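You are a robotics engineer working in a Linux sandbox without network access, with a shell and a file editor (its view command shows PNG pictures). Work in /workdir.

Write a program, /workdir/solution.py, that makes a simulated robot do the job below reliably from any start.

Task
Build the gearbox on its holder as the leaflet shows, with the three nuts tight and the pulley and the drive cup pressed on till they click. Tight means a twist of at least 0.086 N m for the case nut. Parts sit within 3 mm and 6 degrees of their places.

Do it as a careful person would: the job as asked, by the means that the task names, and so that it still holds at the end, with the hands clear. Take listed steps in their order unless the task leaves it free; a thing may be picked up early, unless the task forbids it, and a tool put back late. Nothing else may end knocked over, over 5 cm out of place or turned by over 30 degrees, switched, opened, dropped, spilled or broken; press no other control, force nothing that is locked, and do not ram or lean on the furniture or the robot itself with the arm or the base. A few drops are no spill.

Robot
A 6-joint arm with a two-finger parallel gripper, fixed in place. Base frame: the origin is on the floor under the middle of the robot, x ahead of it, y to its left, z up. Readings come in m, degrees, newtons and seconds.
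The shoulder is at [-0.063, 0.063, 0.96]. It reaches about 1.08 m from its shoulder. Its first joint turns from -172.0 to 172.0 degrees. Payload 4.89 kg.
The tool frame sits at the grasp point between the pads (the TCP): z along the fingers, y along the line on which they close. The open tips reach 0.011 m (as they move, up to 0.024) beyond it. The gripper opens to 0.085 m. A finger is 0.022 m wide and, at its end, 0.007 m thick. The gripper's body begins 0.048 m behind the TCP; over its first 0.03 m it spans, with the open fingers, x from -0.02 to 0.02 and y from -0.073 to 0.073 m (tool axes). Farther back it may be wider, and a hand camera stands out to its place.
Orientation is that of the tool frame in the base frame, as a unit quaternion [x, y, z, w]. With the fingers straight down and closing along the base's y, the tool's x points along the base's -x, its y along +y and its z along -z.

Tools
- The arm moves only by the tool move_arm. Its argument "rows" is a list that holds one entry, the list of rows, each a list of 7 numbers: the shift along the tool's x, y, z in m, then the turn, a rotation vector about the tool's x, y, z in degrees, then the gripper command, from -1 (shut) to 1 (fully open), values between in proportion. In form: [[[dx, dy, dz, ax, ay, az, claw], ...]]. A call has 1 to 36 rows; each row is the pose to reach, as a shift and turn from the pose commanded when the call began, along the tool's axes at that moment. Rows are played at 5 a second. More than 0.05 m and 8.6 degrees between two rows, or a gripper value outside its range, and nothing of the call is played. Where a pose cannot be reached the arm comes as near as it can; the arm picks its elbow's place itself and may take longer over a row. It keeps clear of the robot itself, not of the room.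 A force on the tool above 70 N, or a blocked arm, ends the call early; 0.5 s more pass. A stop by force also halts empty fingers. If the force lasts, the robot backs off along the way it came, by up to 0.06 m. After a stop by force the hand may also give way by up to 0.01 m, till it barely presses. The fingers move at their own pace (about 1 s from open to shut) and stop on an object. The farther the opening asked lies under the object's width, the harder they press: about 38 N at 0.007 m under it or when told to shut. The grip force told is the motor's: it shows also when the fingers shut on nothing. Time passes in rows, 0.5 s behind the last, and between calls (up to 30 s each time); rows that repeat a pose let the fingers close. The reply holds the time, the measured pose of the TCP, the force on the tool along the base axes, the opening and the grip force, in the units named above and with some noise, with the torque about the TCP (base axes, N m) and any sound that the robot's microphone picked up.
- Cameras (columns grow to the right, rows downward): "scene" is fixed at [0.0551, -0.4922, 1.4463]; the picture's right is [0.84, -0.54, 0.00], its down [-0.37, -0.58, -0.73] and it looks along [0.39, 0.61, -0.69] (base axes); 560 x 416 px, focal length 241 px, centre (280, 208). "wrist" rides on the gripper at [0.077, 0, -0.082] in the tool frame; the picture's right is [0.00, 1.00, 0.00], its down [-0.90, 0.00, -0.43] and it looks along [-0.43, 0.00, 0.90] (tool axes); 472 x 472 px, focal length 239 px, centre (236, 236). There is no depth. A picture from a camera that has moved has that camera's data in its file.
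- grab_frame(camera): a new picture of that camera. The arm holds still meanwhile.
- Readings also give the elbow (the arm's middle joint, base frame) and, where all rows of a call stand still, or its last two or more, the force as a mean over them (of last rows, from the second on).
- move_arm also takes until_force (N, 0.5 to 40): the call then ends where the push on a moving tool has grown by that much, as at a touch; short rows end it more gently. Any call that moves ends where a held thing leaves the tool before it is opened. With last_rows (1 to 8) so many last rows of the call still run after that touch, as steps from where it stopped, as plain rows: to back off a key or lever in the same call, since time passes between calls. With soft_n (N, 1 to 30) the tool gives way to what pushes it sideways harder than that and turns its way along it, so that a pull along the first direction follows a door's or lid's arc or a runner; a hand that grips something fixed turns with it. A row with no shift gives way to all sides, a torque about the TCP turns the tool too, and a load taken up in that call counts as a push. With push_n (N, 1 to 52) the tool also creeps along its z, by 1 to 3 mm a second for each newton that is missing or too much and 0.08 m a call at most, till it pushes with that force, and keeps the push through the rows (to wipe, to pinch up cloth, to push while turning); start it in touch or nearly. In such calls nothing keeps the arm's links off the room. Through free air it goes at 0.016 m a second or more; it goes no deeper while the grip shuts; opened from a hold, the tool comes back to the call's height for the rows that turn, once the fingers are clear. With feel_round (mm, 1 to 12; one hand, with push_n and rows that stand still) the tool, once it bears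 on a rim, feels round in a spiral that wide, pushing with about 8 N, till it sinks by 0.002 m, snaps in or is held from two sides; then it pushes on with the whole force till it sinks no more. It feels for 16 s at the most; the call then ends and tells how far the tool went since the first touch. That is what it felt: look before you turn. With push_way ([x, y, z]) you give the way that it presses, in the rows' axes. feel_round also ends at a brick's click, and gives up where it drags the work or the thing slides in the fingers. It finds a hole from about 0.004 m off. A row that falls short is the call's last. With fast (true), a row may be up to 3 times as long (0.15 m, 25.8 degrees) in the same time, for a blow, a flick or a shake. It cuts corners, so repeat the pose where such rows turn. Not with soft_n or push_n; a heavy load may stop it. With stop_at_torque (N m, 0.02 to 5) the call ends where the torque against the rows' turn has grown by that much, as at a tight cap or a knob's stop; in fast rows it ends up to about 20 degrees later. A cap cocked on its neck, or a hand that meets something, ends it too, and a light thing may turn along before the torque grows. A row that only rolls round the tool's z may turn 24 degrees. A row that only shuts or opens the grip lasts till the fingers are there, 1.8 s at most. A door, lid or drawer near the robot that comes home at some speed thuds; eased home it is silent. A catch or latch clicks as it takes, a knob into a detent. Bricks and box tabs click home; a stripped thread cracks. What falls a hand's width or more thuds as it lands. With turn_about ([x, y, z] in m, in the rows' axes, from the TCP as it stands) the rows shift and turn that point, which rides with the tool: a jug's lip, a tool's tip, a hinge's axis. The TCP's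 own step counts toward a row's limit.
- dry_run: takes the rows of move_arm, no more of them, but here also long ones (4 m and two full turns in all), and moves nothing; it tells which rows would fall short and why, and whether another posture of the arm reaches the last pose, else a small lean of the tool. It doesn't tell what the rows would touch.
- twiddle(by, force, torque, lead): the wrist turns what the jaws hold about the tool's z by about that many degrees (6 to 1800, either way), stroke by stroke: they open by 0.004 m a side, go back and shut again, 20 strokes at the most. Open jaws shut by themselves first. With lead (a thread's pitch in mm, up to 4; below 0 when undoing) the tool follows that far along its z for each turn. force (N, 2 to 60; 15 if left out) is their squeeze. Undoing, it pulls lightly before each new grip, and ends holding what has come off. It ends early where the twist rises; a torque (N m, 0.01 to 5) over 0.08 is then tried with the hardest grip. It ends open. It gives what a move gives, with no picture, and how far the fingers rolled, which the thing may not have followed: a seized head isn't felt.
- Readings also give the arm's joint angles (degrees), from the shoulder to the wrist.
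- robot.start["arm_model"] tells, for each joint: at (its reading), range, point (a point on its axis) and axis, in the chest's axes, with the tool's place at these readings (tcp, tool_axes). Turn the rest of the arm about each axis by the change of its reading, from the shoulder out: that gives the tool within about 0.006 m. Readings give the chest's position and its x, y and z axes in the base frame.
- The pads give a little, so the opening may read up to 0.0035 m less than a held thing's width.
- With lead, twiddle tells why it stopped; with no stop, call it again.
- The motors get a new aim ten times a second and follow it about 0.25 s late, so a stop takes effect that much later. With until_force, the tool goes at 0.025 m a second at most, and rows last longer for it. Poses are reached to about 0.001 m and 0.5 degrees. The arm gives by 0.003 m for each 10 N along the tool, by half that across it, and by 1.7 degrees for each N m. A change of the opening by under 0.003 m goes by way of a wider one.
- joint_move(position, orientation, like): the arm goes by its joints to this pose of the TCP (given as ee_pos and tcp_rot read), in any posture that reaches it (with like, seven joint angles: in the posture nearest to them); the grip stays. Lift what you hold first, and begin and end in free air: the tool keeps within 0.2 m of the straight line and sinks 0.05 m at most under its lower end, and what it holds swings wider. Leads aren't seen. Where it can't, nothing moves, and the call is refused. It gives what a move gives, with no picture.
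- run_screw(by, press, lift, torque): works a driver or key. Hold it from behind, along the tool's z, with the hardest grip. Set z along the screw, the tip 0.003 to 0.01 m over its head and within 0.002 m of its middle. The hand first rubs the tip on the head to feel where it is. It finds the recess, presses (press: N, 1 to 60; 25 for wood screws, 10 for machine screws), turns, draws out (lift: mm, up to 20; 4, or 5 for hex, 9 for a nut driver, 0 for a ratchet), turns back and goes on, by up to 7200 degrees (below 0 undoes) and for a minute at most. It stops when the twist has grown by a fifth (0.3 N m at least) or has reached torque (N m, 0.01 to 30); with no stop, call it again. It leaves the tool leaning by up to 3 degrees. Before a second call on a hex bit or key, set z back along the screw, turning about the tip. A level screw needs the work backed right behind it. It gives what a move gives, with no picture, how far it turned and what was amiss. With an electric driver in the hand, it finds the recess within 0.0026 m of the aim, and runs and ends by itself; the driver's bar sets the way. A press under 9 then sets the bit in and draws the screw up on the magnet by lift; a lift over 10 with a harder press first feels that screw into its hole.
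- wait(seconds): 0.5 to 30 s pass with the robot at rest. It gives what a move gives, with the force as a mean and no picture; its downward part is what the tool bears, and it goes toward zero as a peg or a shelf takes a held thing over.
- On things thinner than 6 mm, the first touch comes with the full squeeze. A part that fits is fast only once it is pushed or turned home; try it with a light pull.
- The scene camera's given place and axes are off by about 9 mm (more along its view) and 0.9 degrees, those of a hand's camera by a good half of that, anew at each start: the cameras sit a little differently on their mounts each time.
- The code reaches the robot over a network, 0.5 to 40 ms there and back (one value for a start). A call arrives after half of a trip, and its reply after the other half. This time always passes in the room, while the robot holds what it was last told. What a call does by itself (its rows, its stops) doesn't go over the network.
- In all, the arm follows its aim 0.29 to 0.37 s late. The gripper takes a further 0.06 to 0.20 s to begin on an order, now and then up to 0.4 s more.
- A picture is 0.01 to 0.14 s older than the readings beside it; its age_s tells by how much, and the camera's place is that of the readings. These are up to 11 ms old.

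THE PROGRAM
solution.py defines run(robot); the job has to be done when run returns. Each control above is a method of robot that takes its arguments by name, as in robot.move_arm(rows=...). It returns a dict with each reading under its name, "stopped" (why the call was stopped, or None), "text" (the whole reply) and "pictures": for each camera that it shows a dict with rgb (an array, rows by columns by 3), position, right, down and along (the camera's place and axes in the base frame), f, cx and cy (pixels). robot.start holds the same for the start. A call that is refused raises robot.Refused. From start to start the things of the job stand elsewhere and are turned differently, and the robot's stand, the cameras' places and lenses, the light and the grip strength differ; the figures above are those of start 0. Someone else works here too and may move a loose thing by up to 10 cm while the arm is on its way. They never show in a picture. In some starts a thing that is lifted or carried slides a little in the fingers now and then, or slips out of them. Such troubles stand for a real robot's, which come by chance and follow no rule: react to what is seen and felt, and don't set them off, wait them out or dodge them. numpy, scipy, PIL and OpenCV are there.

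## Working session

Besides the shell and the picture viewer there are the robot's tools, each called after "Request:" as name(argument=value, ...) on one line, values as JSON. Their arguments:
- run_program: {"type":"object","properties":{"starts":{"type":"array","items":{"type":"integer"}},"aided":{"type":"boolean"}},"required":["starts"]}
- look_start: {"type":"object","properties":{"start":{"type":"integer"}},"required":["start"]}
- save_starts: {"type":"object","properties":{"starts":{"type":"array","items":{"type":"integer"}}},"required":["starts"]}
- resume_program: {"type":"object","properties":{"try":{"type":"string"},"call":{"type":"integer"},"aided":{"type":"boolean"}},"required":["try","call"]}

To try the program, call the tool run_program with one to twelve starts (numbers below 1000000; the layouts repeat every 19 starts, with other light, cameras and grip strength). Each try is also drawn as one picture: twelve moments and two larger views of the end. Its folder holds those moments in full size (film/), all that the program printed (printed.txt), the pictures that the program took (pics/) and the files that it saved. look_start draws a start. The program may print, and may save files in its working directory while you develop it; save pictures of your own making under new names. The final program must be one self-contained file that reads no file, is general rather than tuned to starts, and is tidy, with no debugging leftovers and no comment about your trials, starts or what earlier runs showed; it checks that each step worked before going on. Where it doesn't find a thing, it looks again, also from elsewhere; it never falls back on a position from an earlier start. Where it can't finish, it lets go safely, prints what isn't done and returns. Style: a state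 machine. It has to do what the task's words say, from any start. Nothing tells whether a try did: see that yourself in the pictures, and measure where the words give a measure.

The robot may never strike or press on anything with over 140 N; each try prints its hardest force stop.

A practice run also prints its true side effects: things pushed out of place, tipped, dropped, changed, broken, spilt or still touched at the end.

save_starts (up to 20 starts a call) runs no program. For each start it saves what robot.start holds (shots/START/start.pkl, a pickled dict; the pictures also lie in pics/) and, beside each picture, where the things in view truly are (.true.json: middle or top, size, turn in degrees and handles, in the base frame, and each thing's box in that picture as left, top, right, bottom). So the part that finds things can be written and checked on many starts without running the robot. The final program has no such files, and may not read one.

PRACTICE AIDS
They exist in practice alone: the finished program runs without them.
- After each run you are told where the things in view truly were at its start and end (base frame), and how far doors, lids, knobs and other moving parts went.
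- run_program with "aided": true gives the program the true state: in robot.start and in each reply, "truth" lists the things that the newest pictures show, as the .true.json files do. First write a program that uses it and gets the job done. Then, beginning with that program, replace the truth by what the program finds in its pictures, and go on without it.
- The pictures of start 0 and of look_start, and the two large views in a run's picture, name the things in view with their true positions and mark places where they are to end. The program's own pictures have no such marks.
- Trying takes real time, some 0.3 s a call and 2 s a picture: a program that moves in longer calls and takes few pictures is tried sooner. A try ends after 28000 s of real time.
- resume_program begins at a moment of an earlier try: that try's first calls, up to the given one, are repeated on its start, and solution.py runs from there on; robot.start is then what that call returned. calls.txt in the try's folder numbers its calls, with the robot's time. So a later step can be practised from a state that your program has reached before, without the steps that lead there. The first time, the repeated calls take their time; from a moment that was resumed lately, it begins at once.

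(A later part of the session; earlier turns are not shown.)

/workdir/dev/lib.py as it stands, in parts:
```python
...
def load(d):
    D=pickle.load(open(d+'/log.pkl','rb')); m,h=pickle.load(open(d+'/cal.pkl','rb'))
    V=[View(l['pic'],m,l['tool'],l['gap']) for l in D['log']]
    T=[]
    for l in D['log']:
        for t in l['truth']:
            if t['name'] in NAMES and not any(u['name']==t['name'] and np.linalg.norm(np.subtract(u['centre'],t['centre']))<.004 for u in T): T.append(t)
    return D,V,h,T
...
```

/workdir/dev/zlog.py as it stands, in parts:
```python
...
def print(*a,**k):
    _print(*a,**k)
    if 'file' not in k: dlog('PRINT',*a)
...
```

Request:
run_program(starts=[76,77,80,82,83,84,86,87,88,89,90,93], aided=true)

```text
start 76: the program ran to its end; ended at 1246 s after 618 calls; force stops 0; side effects: none; picture: runs/021_start76/film.png
truly, at the start (base frame, m): lower gear case middle [0.551, 0.576, 0.762], turned -7.0 degrees; upper gear case middle [0.454, 0.082, 0.752], turned 157.0 degrees; large ball bearing middle [0.419, 0.307, 0.743], turned 112.0 degrees; differential gear middle [0.727, 0.533, 0.765], turned 99.0 degrees; large bearing carrier middle [0.504, 0.327, 0.748], turned -11.0 degrees; small ball bearing middle [0.586, 0.498, 0.745], turned -140.0 degrees; idler gear middle [0.612, 0.2, 0.758], turned -97.0 degrees; small bearing carrier middle [0.585, 0.032, 0.748], turned -143.0 degrees; small ball bearing middle [0.665, 0.289, 0.745], turned -96.0 degrees; top shaft middle [0.7, 0.33, 0.765], turned 70.0 degrees; small bearing carrier middle [0.485, 0.189, 0.748], turned -20.0 degrees; case nut middle [0.685, 0.233, 0.75], turned 16.0 degrees; case nut middle [0.58, 0.447, 0.75], turned 145.0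 degrees; case nut middle [0.745, 0.216, 0.75], turned 55.0 degrees
truly, at the end (base frame, m): lower gear case middle [0.583, 0.304, 0.77], turned -90.0 degrees; upper gear case middle [0.582, 0.304, 0.771], turned -90.0 degrees; large bearing carrier middle [0.583, 0.336, 0.783], turned 52.0 degrees; small bearing carrier middle [0.583, 0.28, 0.783], turned -34.0 degrees; small bearing carrier middle [0.582, 0.303, 0.783], turned 59.0 degrees; case nut middle [0.562, 0.318, 0.789], turned 23.0 degrees; case nut middle [0.603, 0.318, 0.789], turned 52.0 degrees; case nut middle [0.583, 0.254, 0.789], turned 104.0 degrees; belt pulley middle [0.583, 0.279, 0.796], turned 112.0 degrees; drive cup middle [0.583, 0.336, 0.803], turned 133.0 degrees; leaflet middle [0.895, 0.303, 0.873], turned -90.0 degrees
The gearbox is built.

start 77: the program ran to its end; ended at 1325 s after 645 calls; force stops 0; side effects: none; picture: runs/021_start77/film.png
truly, at the start (base frame, m): lower gear case middle [0.497, 0.528, 0.762], turned -5.0 degrees; upper gear case middle [0.6, 0.009, 0.753], turned 171.0 degrees; large ball bearing middle [0.677, 0.2, 0.745], turned 100.0 degrees; differential gear middle [0.661, 0.277, 0.765], turned 98.0 degrees; large bearing carrier middle [0.369, 0.334, 0.746], turned -156.0 degrees; small ball bearing middle [0.729, 0.501, 0.745], turned 105.0 degrees; idler gear middle [0.669, 0.118, 0.758], turned 77.0 degrees; small bearing carrier middle [0.735, 0.365, 0.748], turned -23.0 degrees; small ball bearing middle [0.601, 0.499, 0.745], turned 137.0 degrees; top shaft middle [0.506, 0.319, 0.765], turned 179.0 degrees; small bearing carrier middle [0.726, 0.265, 0.748], turned 53.0 degrees; case nut middle [0.529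, 0.175, 0.75], turned -87.0 degrees; case nut middle [0.722, 0.144, 0.75], turned -153.0 degrees; case nut middle [0.722, 0.306, 0.75], turned 167.0 degrees; belt pulley middle [0.446, 0.29, 0.746], turned 100.0 degrees; drive cup middle [0.608, 0.151, 0.755], turned -105.0 degrees
truly, at the end (base frame, m): lower gear case middle [0.583, 0.304, 0.77], turned -91.0 degrees; upper gear case middle [0.583, 0.304, 0.771], turned -90.0 degrees; large bearing carrier middle [0.583, 0.336, 0.783], turned -97.0 degrees; small bearing carrier middle [0.582, 0.303, 0.783], turned 60.0 degrees; small bearing carrier middle [0.583, 0.28, 0.783], turned -173.0 degrees; case nut middle [0.562, 0.318, 0.789], turned -82.0 degrees; case nut middle [0.603, 0.318, 0.789], turned 130.0 degrees; case nut middle [0.582, 0.254, 0.789], turned 161.0 degrees; belt pulley middle [0.583, 0.28, 0.796], turned 164.0 degrees; drive cup middle [0.583, 0.336, 0.803], turned -11.0 degrees; leaflet middle [0.899, 0.335, 0.873], turned -89.0 degrees
pick: the case nut is not where it was
The gearbox is built.

start 80: the program ran to its end; ended at 1267 s after 632 calls; force stops 0; side effects: none; picture: runs/021_start80/film.png
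truly, at the start (base frame, m): lower gear case middle [0.55, 0.321, 0.762], turned 48.0 degrees; upper gear case middle [0.547, 0.017, 0.752], turned 11.0 degrees; large ball bearing middle [0.574, 0.437, 0.745], turned -22.0 degrees; differential gear middle [0.698, 0.391, 0.765], turned 179.0 degrees; large bearing carrier middle [0.77, 0.177, 0.748], turned -9.0 degrees; small ball bearing middle [0.804, 0.246, 0.745], turned -108.0 degrees; idler gear middle [0.522, 0.463, 0.756], turned 56.0 degrees; small bearing carrier middle [0.72, -0.016, 0.748], turned -100.0 degrees; top shaft middle [0.63, 0.198, 0.765], turned 77.0 degrees; small bearing carrier middle [0.758, 0.024, 0.748], turned 104.0 degrees; case nut middle [0.802, -0.01, 0.75], turned -140.0 degrees; case nut middle [0.841, 0.265, 0.75], turned -17.0 degrees; case nut middle [0.647, -0.096, 0.748], turned 110.0 degrees; belt pulley middle [0.669, 0.089, 0.748], turned -83.0 degrees; drive cup middle [0.658, 0.037, 0.755], turned -56.0 degrees
truly, at the end (base frame, m): lower gear case middle [0.683, 0.204, 0.77], turned -90.0 degrees; upper gear case middle [0.683, 0.203, 0.771], turned -90.0 degrees; large bearing carrier middle [0.683, 0.236, 0.783], turned 81.0 degrees; small bearing carrier middle [0.684, 0.18, 0.783], turned 7.0 degrees; small bearing carrier middle [0.683, 0.203, 0.783], turned -164.0 degrees; case nut middle [0.663, 0.218, 0.789], turned -119.0 degrees; case nut middle [0.704, 0.218, 0.789], turned -102.0 degrees; case nut middle [0.683, 0.154, 0.789], turned -163.0 degrees; belt pulley middle [0.684, 0.18, 0.796], turned 14.0 degrees; drive cup middle [0.683, 0.236, 0.803], turned 37.0 degrees; leaflet middle [0.989, 0.21, 0.873], turned -90.0 degrees
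The gearbox is built.

start 82: the program ran to its end; ended at 1292 s after 654 calls; force stops 0; side effects: none; picture: runs/021_start82/film.png
truly, at the start (base frame, m): lower gear case middle [0.458, 0.238, 0.76], turned 11.0 degrees; upper gear case middle [0.686, 0.092, 0.753], turned 147.0 degrees; large ball bearing middle [0.389, 0.424, 0.743], turned -4.0 degrees; differential gear middle [0.571, 0.451, 0.765], turned -177.0 degrees; large bearing carrier middle [0.787, 0.385, 0.748], turned -168.0 degrees; small ball bearing middle [0.728, 0.302, 0.745], turned 33.0 degrees; idler gear middle [0.668, 0.431, 0.758], turned 67.0 degrees; small bearing carrier middle [0.429, 0.066, 0.746], turned -27.0 degrees; small ball bearing middle [0.574, 0.593, 0.745], turned 46.0 degrees; top shaft middle [0.682, 0.499, 0.765], turned 56.0 degrees; small bearing carrier middle [0.564, 0.338, 0.748], turned -33.0 degrees; case nut middle [0.773, 0.229, 0.75], turned 17.0 degrees; case nut middle [0.58, 0.516, 0.75], turned -31.0 degrees; belt pulley middle [0.491, 0.392, 0.746], turned 15.0 degrees; drive cup middle [0.625, 0.196, 0.755], turned -66.0 degrees; stripped gear middle [0.648, -0.145, 0.759], turned -90.0 degrees
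truly, at the end (base frame, m): lower gear case middle [0.633, 0.304, 0.77], turned -91.0 degrees; upper gear case middle [0.633, 0.304, 0.771], turned -91.0 degrees; large bearing carrier middle [0.633, 0.336, 0.783], turned -86.0 degrees; small bearing carrier middle [0.632, 0.28, 0.783], turned 77.0 degrees; small bearing carrier middle [0.633, 0.303, 0.783], turned 39.0 degrees; case nut middle [0.632, 0.254, 0.789], turned 71.0 degrees; case nut middle [0.653, 0.318, 0.789], turned -135.0 degrees; case nut middle [0.612, 0.318, 0.789], turned 52.0 degrees; belt pulley middle [0.632, 0.28, 0.796], turned 77.0 degrees; drive cup middle [0.633, 0.337, 0.803], turned 24.0 degrees; leaflet middle [0.944, 0.288, 0.873], turned -89.0 degrees
The gearbox is built.

start 83: the program ran to its end; ended at 1434 s after 740 calls; force stops 0; side effects: none; picture: runs/021_start83/film.png
truly, at the start (base frame, m): lower gear case middle [0.556, -0.471, 0.763], turned -136.0 degrees; upper gear case middle [0.214, -0.948, 0.753], turned -143.0 degrees; large ball bearing middle [0.228, -0.741, 0.745], turned -55.0 degrees; differential gear middle [0.442, -0.734, 0.765], turned 153.0 degrees; large bearing carrier middle [0.372, -0.573, 0.748], turned 14.0 degrees; small ball bearing middle [0.302, -0.65, 0.745], turned 24.0 degrees; idler gear middle [0.6, -0.688, 0.758], turned 106.0 degrees; small bearing carrier middle [0.374, -0.783, 0.748], turned 104.0 degrees; small ball bearing middle [0.275, -0.578, 0.743], turned -123.0 degrees; top shaft middle [0.331, -0.601, 0.765], turned 41.0 degrees; small bearing carrier middle [0.209, -0.575, 0.746], turned -114.0 degrees; case nut middle [0.372, -0.411, 0.748], turned -143.0 degrees; case nut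 middle [0.315, -0.494, 0.748], turned 148.0 degrees; case nut middle [0.446, -0.489, 0.75], turned 56.0 degrees; belt pulley middle [0.339, -0.832, 0.748], turned 172.0 degrees; drive cup middle [0.278, -0.846, 0.755], turned -78.0 degrees
truly, at the end (base frame, m): lower gear case middle [0.344, -0.692, 0.77], turned -135.0 degrees; upper gear case middle [0.344, -0.692, 0.771], turned -135.0 degrees; large bearing carrier middle [0.367, -0.669, 0.783], turned -53.0 degrees; small bearing carrier middle [0.327, -0.708, 0.783], turned 56.0 degrees; small bearing carrier middle [0.344, -0.692, 0.783], turned -174.0 degrees; case nut middle [0.369, -0.697, 0.789], turned 168.0 degrees; case nut middle [0.34, -0.668, 0.789], turned -159.0 degrees; case nut middle [0.309, -0.727, 0.789], turned -47.0 degrees; belt pulley middle [0.327, -0.709, 0.796], turned 122.0 degrees; drive cup middle [0.367, -0.669, 0.803], turned -132.0 degrees; leaflet middle [0.554, -0.928, 0.873], turned -135.0 degrees
insert: the top shaft does not go in
pick: the case nut is not where it was
The gearbox is built.

start 84: the program ran to its end; ended at 1302 s after 640 calls; force stops 0; side effects: none; picture: runs/021_start84/film.png
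truly, at the start (base frame, m): lower gear case middle [0.455, 0.259, 0.762], turned 91.0 degrees; upper gear case middle [0.564, 0.099, 0.753], turned 169.0 degrees; differential gear middle [0.348, 0.367, 0.763], turned 114.0 degrees; large bearing carrier middle [0.604, 0.201, 0.748], turned 72.0 degrees; case nut middle [0.514, 0.191, 0.75], turned -135.0 degrees; case nut middle [0.657, 0.19, 0.75], turned -14.0 degrees; belt pulley middle [0.716, 0.294, 0.748], turned 39.0 degrees; drive cup middle [0.711, 0.249, 0.755], turned 138.0 degrees; stripped gear middle [0.598, -0.145, 0.759], turned -90.0 degrees; foam wheel middle [0.583, -0.31, 0.826], turned -90.0 degrees; new gear middle [0.583, -0.31, 0.796], turned -90.0 degrees; leaflet middle [0.889, -0.31, 0.873], turned -90.0 degrees
truly, at the end (base frame, m): lower gear case middle [0.583, 0.304, 0.77], turned -90.0 degrees; upper gear case middle [0.583, 0.304, 0.771], turned -91.0 degrees; large bearing carrier middle [0.584, 0.336, 0.783], turned 154.0 degrees; small bearing carrier middle [0.583, 0.28, 0.783], turned -132.0 degrees; small bearing carrier middle [0.583, 0.303, 0.783], turned -82.0 degrees; case nut middle [0.562, 0.319, 0.789], turned -128.0 degrees; case nut middle [0.603, 0.318, 0.789], turned -84.0 degrees; case nut middle [0.582, 0.254, 0.789], turned 75.0 degrees; belt pulley middle [0.583, 0.28, 0.796], turned 118.0 degrees; drive cup middle [0.584, 0.337, 0.803], turned 177.0 degrees; leaflet middle [0.889, 0.31, 0.873], turned -90.0 degrees
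pick: the case nut is not where it was
The gearbox is built.

start 86: the program ran to its end; ended at 1306 s after 649 calls; force stops 0; side effects: none; picture: runs/021_start86/film.png
truly, at the start (base frame, m): lower gear case middle [0.474, 0.513, 0.762], turned 171.0 degrees; upper gear case middle [0.505, 0.169, 0.753], turned 178.0 degrees; differential gear middle [0.781, 0.686, 0.765], turned -19.0 degrees; large bearing carrier middle [0.744, 0.347, 0.748], turned 135.0 degrees; small ball bearing middle [0.674, 0.638, 0.745], turned -41.0 degrees; idler gear middle [0.458, 0.41, 0.756], turned 42.0 degrees; small ball bearing middle [0.602, 0.539, 0.745], turned 56.0 degrees; top shaft middle [0.761, 0.212, 0.765], turned 45.0 degrees; small bearing carrier middle [0.513, 0.417, 0.746], turned 135.0 degrees; case nut middle [0.797, 0.604, 0.75], turned -140.0 degrees; case nut middle [0.587, 0.665, 0.75], turned -165.0 degrees; belt pulley middle [0.723, 0.455, 0.748], turned 156.0 degrees; drive cup middle [0.668, 0.591, 0.755], turned 86.0 degrees
truly, at the end (base frame, m): lower gear case middle [0.633, 0.404, 0.77], turned -90.0 degrees; upper gear case middle [0.633, 0.404, 0.771], turned -91.0 degrees; large bearing carrier middle [0.633, 0.436, 0.783], turned -152.0 degrees; small bearing carrier middle [0.633, 0.38, 0.783], turned -159.0 degrees; small bearing carrier middle [0.633, 0.404, 0.783], turned -169.0 degrees; case nut middle [0.612, 0.418, 0.789], turned 83.0 degrees; case nut middle [0.633, 0.354, 0.789], turned -117.0 degrees; case nut middle [0.653, 0.418, 0.789], turned 79.0 degrees; belt pulley middle [0.633, 0.38, 0.796], turned 171.0 degrees; drive cup middle [0.633, 0.436, 0.803], turned 134.0 degrees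; leaflet middle [0.943, 0.376, 0.873], turned -90.0 degrees
The gearbox is built.

start 87: the program ran to its end; ended at 1373 s after 724 calls; force stops 0; side effects: none; picture: runs/021_start87/film.png
truly, at the start (base frame, m): lower gear case middle [0.445, -0.428, 0.762], turned -16.0 degrees; upper gear case middle [0.252, -0.733, 0.753], turned 133.0 degrees; large ball bearing middle [0.37, -0.722, 0.745], turned -59.0 degrees; differential gear middle [0.381, -0.641, 0.773], turned 79.0 degrees; large bearing carrier middle [0.364, -0.826, 0.748], turned 86.0 degrees; small ball bearing middle [0.351, -0.331, 0.743], turned 94.0 degrees; idler gear middle [0.621, -0.496, 0.758], turned 122.0 degrees; small bearing carrier middle [0.309, -0.471, 0.746], turned -150.0 degrees; small ball bearing middle [0.645, -0.394, 0.743], turned 175.0 degrees; top shaft middle [0.538, -0.683, 0.765], turned -18.0 degrees; small bearing carrier middle [0.421, -0.847, 0.748], turned 157.0 degrees; case nut middle [0.348, -0.88, 0.75], turned -123.0 degrees; case nut middle [0.306, -0.834, 0.75], turned 162.0 degrees; case nut middle [0.329, -0.687, 0.75], turned 80.0 degrees; belt pulley middle [0.446, -0.718, 0.748], turned 83.0 degrees; drive cup middle [0.182, -0.498, 0.753], turned -110.0 degrees
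truly, at the end (base frame, m): lower gear case middle [0.415, -0.622, 0.77], turned -136.0 degrees; upper gear case middle [0.415, -0.621, 0.771], turned -135.0 degrees; large bearing carrier middle [0.438, -0.598, 0.783], turned 34.0 degrees; small bearing carrier middle [0.398, -0.638, 0.783], turned 148.0 degrees; small bearing carrier middle [0.414, -0.622, 0.783], turned 91.0 degrees; case nut middle [0.379, -0.656, 0.789], turned 147.0 degrees; case nut middle [0.411, -0.597, 0.789], turned -139.0 degrees; case nut middle [0.439, -0.626, 0.789], turned 52.0 degrees; belt pulley middle [0.398, -0.638, 0.796], turned 23.0 degrees; drive cup middle [0.438, -0.598, 0.803], turned -156.0 degrees; leaflet middle [0.623, -0.841, 0.873], turned -135.0 degrees
The gearbox is built.

start 88: the program ran to its end; ended at 1633 s after 864 calls; force stops 0; side effects: none; picture: runs/021_start88/film.png
truly, at the start (base frame, m): lower gear case middle [0.543, 0.489, 0.762], turned 141.0 degrees; upper gear case middle [0.391, -0.005, 0.751], turned -36.0 degrees; differential gear middle [0.751, 0.419, 0.765], turned 106.0 degrees; large bearing carrier middle [0.647, -0.024, 0.748], turned 70.0 degrees; small ball bearing middle [0.403, 0.155, 0.743], turned -64.0 degrees; idler gear middle [0.647, 0.435, 0.758], turned 12.0 degrees; small bearing carrier middle [0.626, -0.101, 0.746], turned -169.0 degrees; small ball bearing middle [0.627, 0.31, 0.745], turned 42.0 degrees; top shaft middle [0.395, 0.369, 0.763], turned -90.0 degrees; small bearing carrier middle [0.647, 0.111, 0.748], turned -28.0 degrees; case nut middle [0.727, 0.143, 0.75], turned -143.0 degrees; case nut middle [0.529, 0.082, 0.75], turned -4.0 degrees; case nut middle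 [0.557, 0.386, 0.75], turned -134.0 degrees; belt pulley middle [0.401, 0.249, 0.746], turned 141.0 degrees; drive cup middle [0.672, 0.238, 0.755], turned -59.0 degrees; stripped gear middle [0.598, -0.245, 0.759], turned -90.0 degrees
truly, at the end (base frame, m): lower gear case middle [0.583, 0.204, 0.77], turned -90.0 degrees; upper gear case middle [0.583, 0.204, 0.771], turned -90.0 degrees; large bearing carrier middle [0.583, 0.236, 0.783], turned 172.0 degrees; small bearing carrier middle [0.583, 0.203, 0.783], turned -58.0 degrees; small bearing carrier middle [0.583, 0.18, 0.783], turned 57.0 degrees; case nut middle [0.583, 0.154, 0.789], turned -79.0 degrees; case nut middle [0.563, 0.218, 0.789], turned 23.0 degrees; case nut middle [0.604, 0.218, 0.789], turned 125.0 degrees; belt pulley middle [0.583, 0.18, 0.796], turned -143.0 degrees; drive cup middle [0.583, 0.236, 0.803], turned 19.0 degrees; leaflet middle [0.889, 0.202, 0.873], turned -91.0 degrees
pick: the fingers did not close on the small bearing
insert: the small bearing slipped out of the fingers
insert: the large bearing slipped out of the fingers
The gearbox is built.

start 89: the program ran to its end; ended at 1381 s after 667 calls; force stops 0; side effects: none; picture: runs/021_start89/film.png
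truly, at the start (base frame, m): lower gear case middle [0.642, 0.596, 0.762], turned 74.0 degrees; upper gear case middle [0.662, 0.148, 0.753], turned 149.0 degrees; large ball bearing middle [0.842, 0.516, 0.745], turned 58.0 degrees; differential gear middle [0.827, 0.591, 0.764], turned -30.0 degrees; large bearing carrier middle [0.768, 0.27, 0.748], turned -64.0 degrees; small ball bearing middle [0.613, 0.435, 0.745], turned 105.0 degrees; idler gear middle [0.652, 0.482, 0.758], turned 34.0 degrees; small bearing carrier middle [0.637, 0.241, 0.748], turned 82.0 degrees; small ball bearing middle [0.841, 0.402, 0.745], turned 155.0 degrees; top shaft middle [0.744, 0.346, 0.765], turned 161.0 degrees; small bearing carrier middle [0.816, 0.192, 0.748], turned 12.0 degrees; case nut middle [0.844, 0.128, 0.75], turned -170.0 degrees; case nut middle [0.775, 0.395, 0.75], turned 168.0 degrees; case nut middle [0.761, 0.208, 0.75], turned 148.0 degrees; belt pulley middle [0.717, 0.239, 0.748], turned -12.0 degrees; drive cup middle [0.514, 0.474, 0.753], turned -54.0 degrees
truly, at the end (base frame, m): lower gear case middle [0.683, 0.354, 0.77], turned -90.0 degrees; upper gear case middle [0.683, 0.353, 0.771], turned -90.0 degrees; large bearing carrier middle [0.683, 0.386, 0.783], turned 16.0 degrees; small bearing carrier middle [0.683, 0.353, 0.783], turned 161.0 degrees; small bearing carrier middle [0.683, 0.33, 0.783], turned 95.0 degrees; case nut middle [0.663, 0.368, 0.789], turned -150.0 degrees; case nut middle [0.704, 0.368, 0.789], turned 81.0 degrees; case nut middle [0.683, 0.304, 0.789], turned -155.0 degrees; belt pulley middle [0.683, 0.33, 0.796], turned 62.0 degrees; drive cup middle [0.683, 0.386, 0.803], turned -5.0 degrees; leaflet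 middle [0.999, 0.375, 0.873], turned -89.0 degrees
The gearbox is built.

start 90: the program ran to its end; ended at 1291 s after 680 calls; force stops 0; side effects: none; picture: runs/021_start90/film.png
truly, at the start (base frame, m): lower gear case middle [0.297, -0.491, 0.76], turned 163.0 degrees; upper gear case middle [0.174, -0.621, 0.751], turned -148.0 degrees; large ball bearing middle [0.519, -0.555, 0.745], turned -109.0 degrees; differential gear middle [0.409, -0.786, 0.765], turned 156.0 degrees; large bearing carrier middle [0.322, -0.822, 0.748], turned -111.0 degrees; idler gear middle [0.521, -0.425, 0.756], turned -81.0 degrees; small bearing carrier middle [0.25, -0.864, 0.748], turned -127.0 degrees; top shaft middle [0.26, -0.814, 0.765], turned -102.0 degrees; small bearing carrier middle [0.36, -0.891, 0.748], turned 153.0 degrees; case nut middle [0.409, -0.6, 0.75], turned 9.0 degrees; case nut middle [0.678, -0.548, 0.748], turned 172.0 degrees; case nut middle [0.481, -0.614, 0.75], turned -54.0 degrees; belt pulley middle [0.387, -0.846, 0.748], turned 100.0 degrees; drive cup middle [0.212, -0.78, 0.755], turned 91.0 degrees; pod plate middle [0.603, -0.292, 0.755], turned -135.0 degrees; thumb nut middle [0.634, -0.343, 0.75], turned -135.0 degrees
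truly, at the end (base frame, m): lower gear case middle [0.344, -0.692, 0.77], turned -136.0 degrees; upper gear case middle [0.344, -0.692, 0.771], turned -136.0 degrees; large bearing carrier middle [0.367, -0.67, 0.783], turned -166.0 degrees; small bearing carrier middle [0.327, -0.709, 0.783], turned 176.0 degrees; small bearing carrier middle [0.343, -0.693, 0.783], turned 101.0 degrees; case nut middle [0.369, -0.697, 0.789], turned -31.0 degrees; case nut middle [0.309, -0.727, 0.789], turned 66.0 degrees; case nut middle [0.34, -0.668, 0.789], turned -21.0 degrees; belt pulley middle [0.327, -0.709, 0.796], turned 37.0 degrees; drive cup middle [0.367, -0.67, 0.803], turned 42.0 degrees; leaflet middle [0.57, -0.9, 0.873], turned -135.0 degrees
The gearbox is built.

start 93: the program ran to its end; ended at 1365 s after 680 calls; force stops 0; side effects: none; picture: runs/021_start93/film.png
truly, at the start (base frame, m): lower gear case middle [0.641, 0.514, 0.762], turned -112.0 degrees; upper gear case middle [0.768, 0.121, 0.753], turned -13.0 degrees; large ball bearing middle [0.456, 0.399, 0.743], turned -37.0 degrees; differential gear middle [0.668, 0.632, 0.765], turned -119.0 degrees; large bearing carrier middle [0.72, 0.216, 0.748], turned 27.0 degrees; small ball bearing middle [0.829, 0.31, 0.745], turned -65.0 degrees; idler gear middle [0.846, 0.218, 0.758], turned 63.0 degrees; small bearing carrier middle [0.654, 0.008, 0.748], turned 115.0 degrees; small ball bearing middle [0.492, 0.539, 0.743], turned -122.0 degrees; top shaft middle [0.626, 0.238, 0.765], turned 169.0 degrees; small bearing carrier middle [0.767, 0.358, 0.748], turned -8.0 degrees; case nut middle [0.512, 0.199, 0.748], turned -3.0 degrees; case nut middle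 [0.518, 0.268, 0.748], turned -83.0 degrees; case nut middle [0.683, 0.151, 0.75], turned 173.0 degrees; belt pulley middle [0.864, 0.534, 0.748], turned 121.0 degrees; drive cup middle [0.847, 0.391, 0.755], turned 160.0 degrees
truly, at the end (base frame, m): lower gear case middle [0.683, 0.354, 0.77], turned -90.0 degrees; upper gear case middle [0.683, 0.354, 0.771], turned -91.0 degrees; large bearing carrier middle [0.684, 0.387, 0.783], turned 116.0 degrees; small bearing carrier middle [0.683, 0.354, 0.783], turned -148.0 degrees; small bearing carrier middle [0.683, 0.33, 0.783], turned 58.0 degrees; case nut middle [0.683, 0.304, 0.789], turned 40.0 degrees; case nut middle [0.662, 0.368, 0.789], turned -73.0 degrees; case nut middle [0.703, 0.368, 0.789], turned 94.0 degrees; belt pulley middle [0.683, 0.33, 0.796], turned -159.0 degrees; drive cup middle [0.683, 0.387, 0.803], turned -131.0 degrees; leaflet middle [0.995, 0.404, 0.873], turned -90.0 degrees
The gearbox is built.
```

```bash
cd /workdir; cat > dev/verify.py <<'EOF'
import sys,pickle,re,numpy as np
for name in sys.argv[1:]:
    D=pickle.load(open(name+'/dev.pkl','rb')); S=D['snaps']; out=[]; sounds=[]
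    for s,e in zip(S,S[1:]):
        C=[c for c in D['calls'] if s['n']<c[0]<=e['n']]
        if s['state']=='TIGHTEN':
            o=[]
            for n,nm,opts,rows,r in C:
                if 'stop_at_torque' in opts and (r['stopped'] or opts['stop_at_torque']>.07):
                    m=re.search(r'[\d.]+ N m',r['stopped'] or '')
                    o.append(f"{opts['stop_at_torque']}:{'STOP' if r['stopped'] else 'ran'}{abs(r['ft_torque'][2]):.2f}")
            out.append(f"nut[{len(C)//2} {' '.join(o)} g{C[-3][4]['grasp_force']:.0f}]")
        for n,nm,opts,rows,r in C:
            for h in re.findall(r'heard[^\n]*',r['text'] or ''): sounds.append(f"{s['state'][:3]}{s['steps'][0] if s['steps'] else ''}:{h[6:40]}")
    print(name[-8:],*out); print('      ',sounds)
EOF
python dev/verify.py runs/021_*
```

```text
_start76 nut[15 0.06:STOP0.00 0.095:STOP0.01 0.3:ran0.11 g27] nut[11 0.06:STOP0.04 0.095:STOP0.04 0.3:ran0.09 g27] nut[12 0.06:STOP0.03 0.095:STOP0.09 0.3:ran0.04 g26]
       ['INS14: snap', 'INS15: snap']
_start77 nut[15 0.06:STOP0.11 0.095:STOP0.02 0.3:ran0.12 g20] nut[15 0.06:STOP0.03 0.095:STOP0.06 0.3:ran0.06 g22] nut[15 0.06:STOP0.05 0.095:STOP0.06 0.3:ran0.12 g23]
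       ['INS14: snap', 'INS15: snap']
_start80 nut[15 0.06:STOP0.07 0.095:STOP0.05 0.3:ran0.09 g18] nut[15 0.06:STOP0.02 0.095:STOP0.09 0.3:ran0.09 g19] nut[15 0.06:STOP0.01 0.095:STOP0.11 0.3:ran0.07 g20]
       ['INS14: snap', 'INS15: snap']
_start82 nut[12 0.06:STOP0.01 0.095:STOP0.00 0.3:ran0.17 g24] nut[15 0.06:STOP0.07 0.095:STOP0.10 0.3:ran0.04 g24] nut[15 0.06:STOP0.01 0.095:STOP0.09 0.3:ran0.08 g23]
       ['INS14: snap', 'INS15: snap']
_start83 nut[15 0.06:STOP0.03 0.095:STOP0.06 0.3:ran0.11 g22] nut[15 0.06:STOP0.03 0.095:STOP0.04 0.3:ran0.10 g22] nut[15 0.06:STOP0.04 0.095:STOP0.05 0.3:ran0.12 g22]
       ['INS14: snap', 'INS15: snap']
_start84 nut[13 0.06:STOP0.00 0.095:STOP0.03 0.3:ran0.08 g23] nut[15 0.06:STOP0.03 0.095:STOP0.06 0.3:ran0.05 g24] nut[15 0.06:STOP0.02 0.095:STOP0.08 0.3:ran0.07 g21]
       ['INS14: snap', 'INS15: snap']
_start86 nut[12 0.06:STOP0.00 0.095:STOP0.08 0.3:ran0.12 g26] nut[15 0.06:STOP0.05 0.095:STOP0.05 0.3:ran0.17 g26] nut[15 0.06:STOP0.06 0.095:STOP0.05 0.3:ran0.09 g26]
       ['INS14: snap', 'INS15: snap']
_start87 nut[12 0.06:STOP0.02 0.095:STOP0.01 0.3:ran0.10 g23] nut[15 0.06:STOP0.02 0.095:STOP0.03 0.3:ran0.09 g23] nut[15 0.06:STOP0.09 0.095:STOP0.06 0.3:ran0.04 g23]
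       ['INS14: snap', 'INS15: snap']
_start88 nut[16 0.06:STOP0.04 0.095:STOP0.04 0.3:ran0.11 g20] nut[15 0.06:STOP0.02 0.095:STOP0.12 0.3:ran0.10 g20] nut[12 0.06:STOP0.03 0.095:STOP0.09 0.3:ran0.09 g20]
       ['INS14: snap', 'INS15: snap']
_start89 nut[15 0.06:STOP0.04 0.095:STOP0.09 0.3:ran0.06 g17] nut[15 0.06:STOP0.02 0.095:STOP0.06 0.3:ran0.10 g19] nut[15 0.06:STOP0.01 0.095:STOP0.07 0.3:ran0.07 g19]
       ['INS14: snap', 'INS15: snap']
_start90 nut[15 0.06:STOP0.05 0.095:STOP0.08 0.3:ran0.12 g23] nut[11 0.06:STOP0.01 0.095:STOP0.07 0.3:ran0.08 g20] nut[17 0.06:STOP0.04 0.095:ran0.05 0.06:STOP0.05 0.095:STOP0.08 0.3:ran0.08 g22]
       ['INS14: snap', 'INS15: snap']
_start93 nut[15 0.06:STOP0.05 0.095:STOP0.07 0.3:ran0.15 g32] nut[15 0.06:STOP0.03 0.095:STOP0.02 0.3:ran0.06 g18] nut[11 0.06:STOP0.02 0.095:STOP0.10 0.3:ran0.15 g32]
       ['INS14: snap', 'INS15: snap']
```

```bash
cd /workdir; grep -n "does not go in" runs/021_start83/dev.txt; awk '/PICK top shaft/{f=1} /PICK idler/{f=0} f' runs/021_start83/dev.txt | grep -v CHOOSE | sed -e "s/stopped in row \([0-9]*\): the force on the tool changed.*as far along as the tool got/TOUCH r\1/" | cut -c1-190; echo; grep -h "felt" runs/021_*/dev.txt | awk '{print $2}' | sort -n | uniq -c | tr '\n' ';'; echo; for d in runs/021_*; do echo $d $(grep -c push_n $d/dev.txt) $(tail -1 $d/dev.txt); done
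```

```text
63:PRINT insert: the top shaft does not go in
#181 t=337 PICK top shaft at 56, 0 mm tries 0 [top shaft [-49.4 -73.4  14.5] lean 0 w7.0 p0 c0.0 play 14 aside False]
    refit moved [0.3 0.  0. ] like 1.13 lean 0.0 err [ 0.6 -0.2 -0.4] tilt 0
    refit moved [ 0. -0.  0.] like 0.96 lean 0.0 err [ 0.7 -0.2 -0.4] tilt 0
    gripped w 7.5
#197 t=360 INSERT top shaft at 56, 0 mm tries 0
    held [-1.5  0.  43.4] axis [  -0.    0. -100.] w 7.5 err [-1.1  0.3 -9.3] tilt 1
    #206 {'until_force': 5} tcp [54.3  0.  58.7] F [-0.9 -0.7  0.5] Tz 0.01 w 7.5 TOUCH r4 
    #207 {'push_n': 10, 'feel_round': 2.5} tcp [56.4  1.8 55.6] F [-0.7  4.8  7.5] Tz 0.0 w 7.5 None 
    held [-1.5  0.1 43.4] axis [  -0.    0. -100.] w 7.5 err [-0.9 -0.  -5.3] tilt 0
    #213 {'until_force': 5} tcp [54.6 -0.5 55.7] F [0.  0.  0.9] Tz -0.02 w 7.5 TOUCH r6 
    #214 {'push_n': 10, 'feel_round': 2.5} tcp [52.   1.2 53.3] F [-5.1  1.7  7.8] Tz -0.01 w 7.5 None 
PRINT insert: the top shaft does not go in
#215 t=416 SET_ASIDE top shaft at 56, 0 mm tries 1
    held [-0.2  0.1 43.4] axis [  -0.     0.1 -100. ] w 7.5 err [ 0.7  0.1 -3.7] tilt 5
    #219 {'until_force': 3} tcp [ -36.2 -147.7   37.3] F [ 0.4  0.6 -0.3] Tz -0.01 w 7.5 TOUCH r7 
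#222 t=430 PICK top shaft at 56, 0 mm tries 2 [top shaft [ -62.5 -147.1   12.5] lean 1 w7.0 p0 c0.0 play 14 aside False]
    refit moved [ 0.1 -3.1  0. ] like 0.85 lean 0.8 err [ 0.4 -0.1 -0.4] tilt 0
    refit moved [ 0.5  0.1 -0. ] like 0.72 lean 0.8 err [ 0.8  0.1 -0.4] tilt 0
    gripped w 7.9
#233 t=447 INSERT top shaft at 56, 0 mm tries 2
    held [ 0.2  0.1 42.8] axis [  -0.3    0.  -100. ] w 7.9 err [-0.2 -0.1  0.4] tilt 1
    #245 {'until_force': 5} tcp [55.8 -0.3 54.8] F [-1.3 -0.8  1.6] Tz 0.01 w 7.9 TOUCH r7 
    #246 {'push_n': 10, 'feel_round': 2.5} tcp [57.3 -1.5 49.3] F [0.1 0.  1.6] Tz -0.04 w 7.9 stopped in row 3: it sank and bears again, or is held from two sides; the commanded pose is now
#249 t=472 CHECK top shaft at 56, 0 mm tries 2
    #251 {'until_force': 4} tcp [56.3 -0.1 75.5] F [-0.1 -0.2  1. ] Tz -0.02 w 0.0 TOUCH r9 
    felt 0.3

      1 -0.6;      7 -0.4;      6 -0.3;     12 -0.2;      7 -0.1;     14 -0.0;      5 0.0;     21 0.1;     28 0.2;     22 0.3;     15 0.4;     20 0.5;     17 0.6;      9 0.7;      3 0.8;      4 0.9;      1 1.0;
runs/021_start76 2 calls 618 time 1245.7 cpu 84.505340858
runs/021_start77 1 calls 645 time 1324.6 cpu 75.848871215
runs/021_start80 1 calls 632 time 1267.0 cpu 59.918432988
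runs/021_start82 1 calls 654 time 1292.1 cpu 70.987345896
runs/021_start83 6 calls 740 time 1433.8 cpu 69.42627235
runs/021_start84 2 calls 640 time 1302.5 cpu 77.721855709
runs/021_start86 0 calls 649 time 1306.1 cpu 71.371542219
runs/021_start87 0 calls 724 time 1373.2 cpu 74.142846144
runs/021_start88 4 calls 864 time 1633.0 cpu 91.974385478
runs/021_start89 1 calls 667 time 1381.0 cpu 67.660773578
runs/021_start90 0 calls 680 time 1290.9 cpu 68.831881575
runs/021_start93 4 calls 680 time 1364.7 cpu 72.003823713
```

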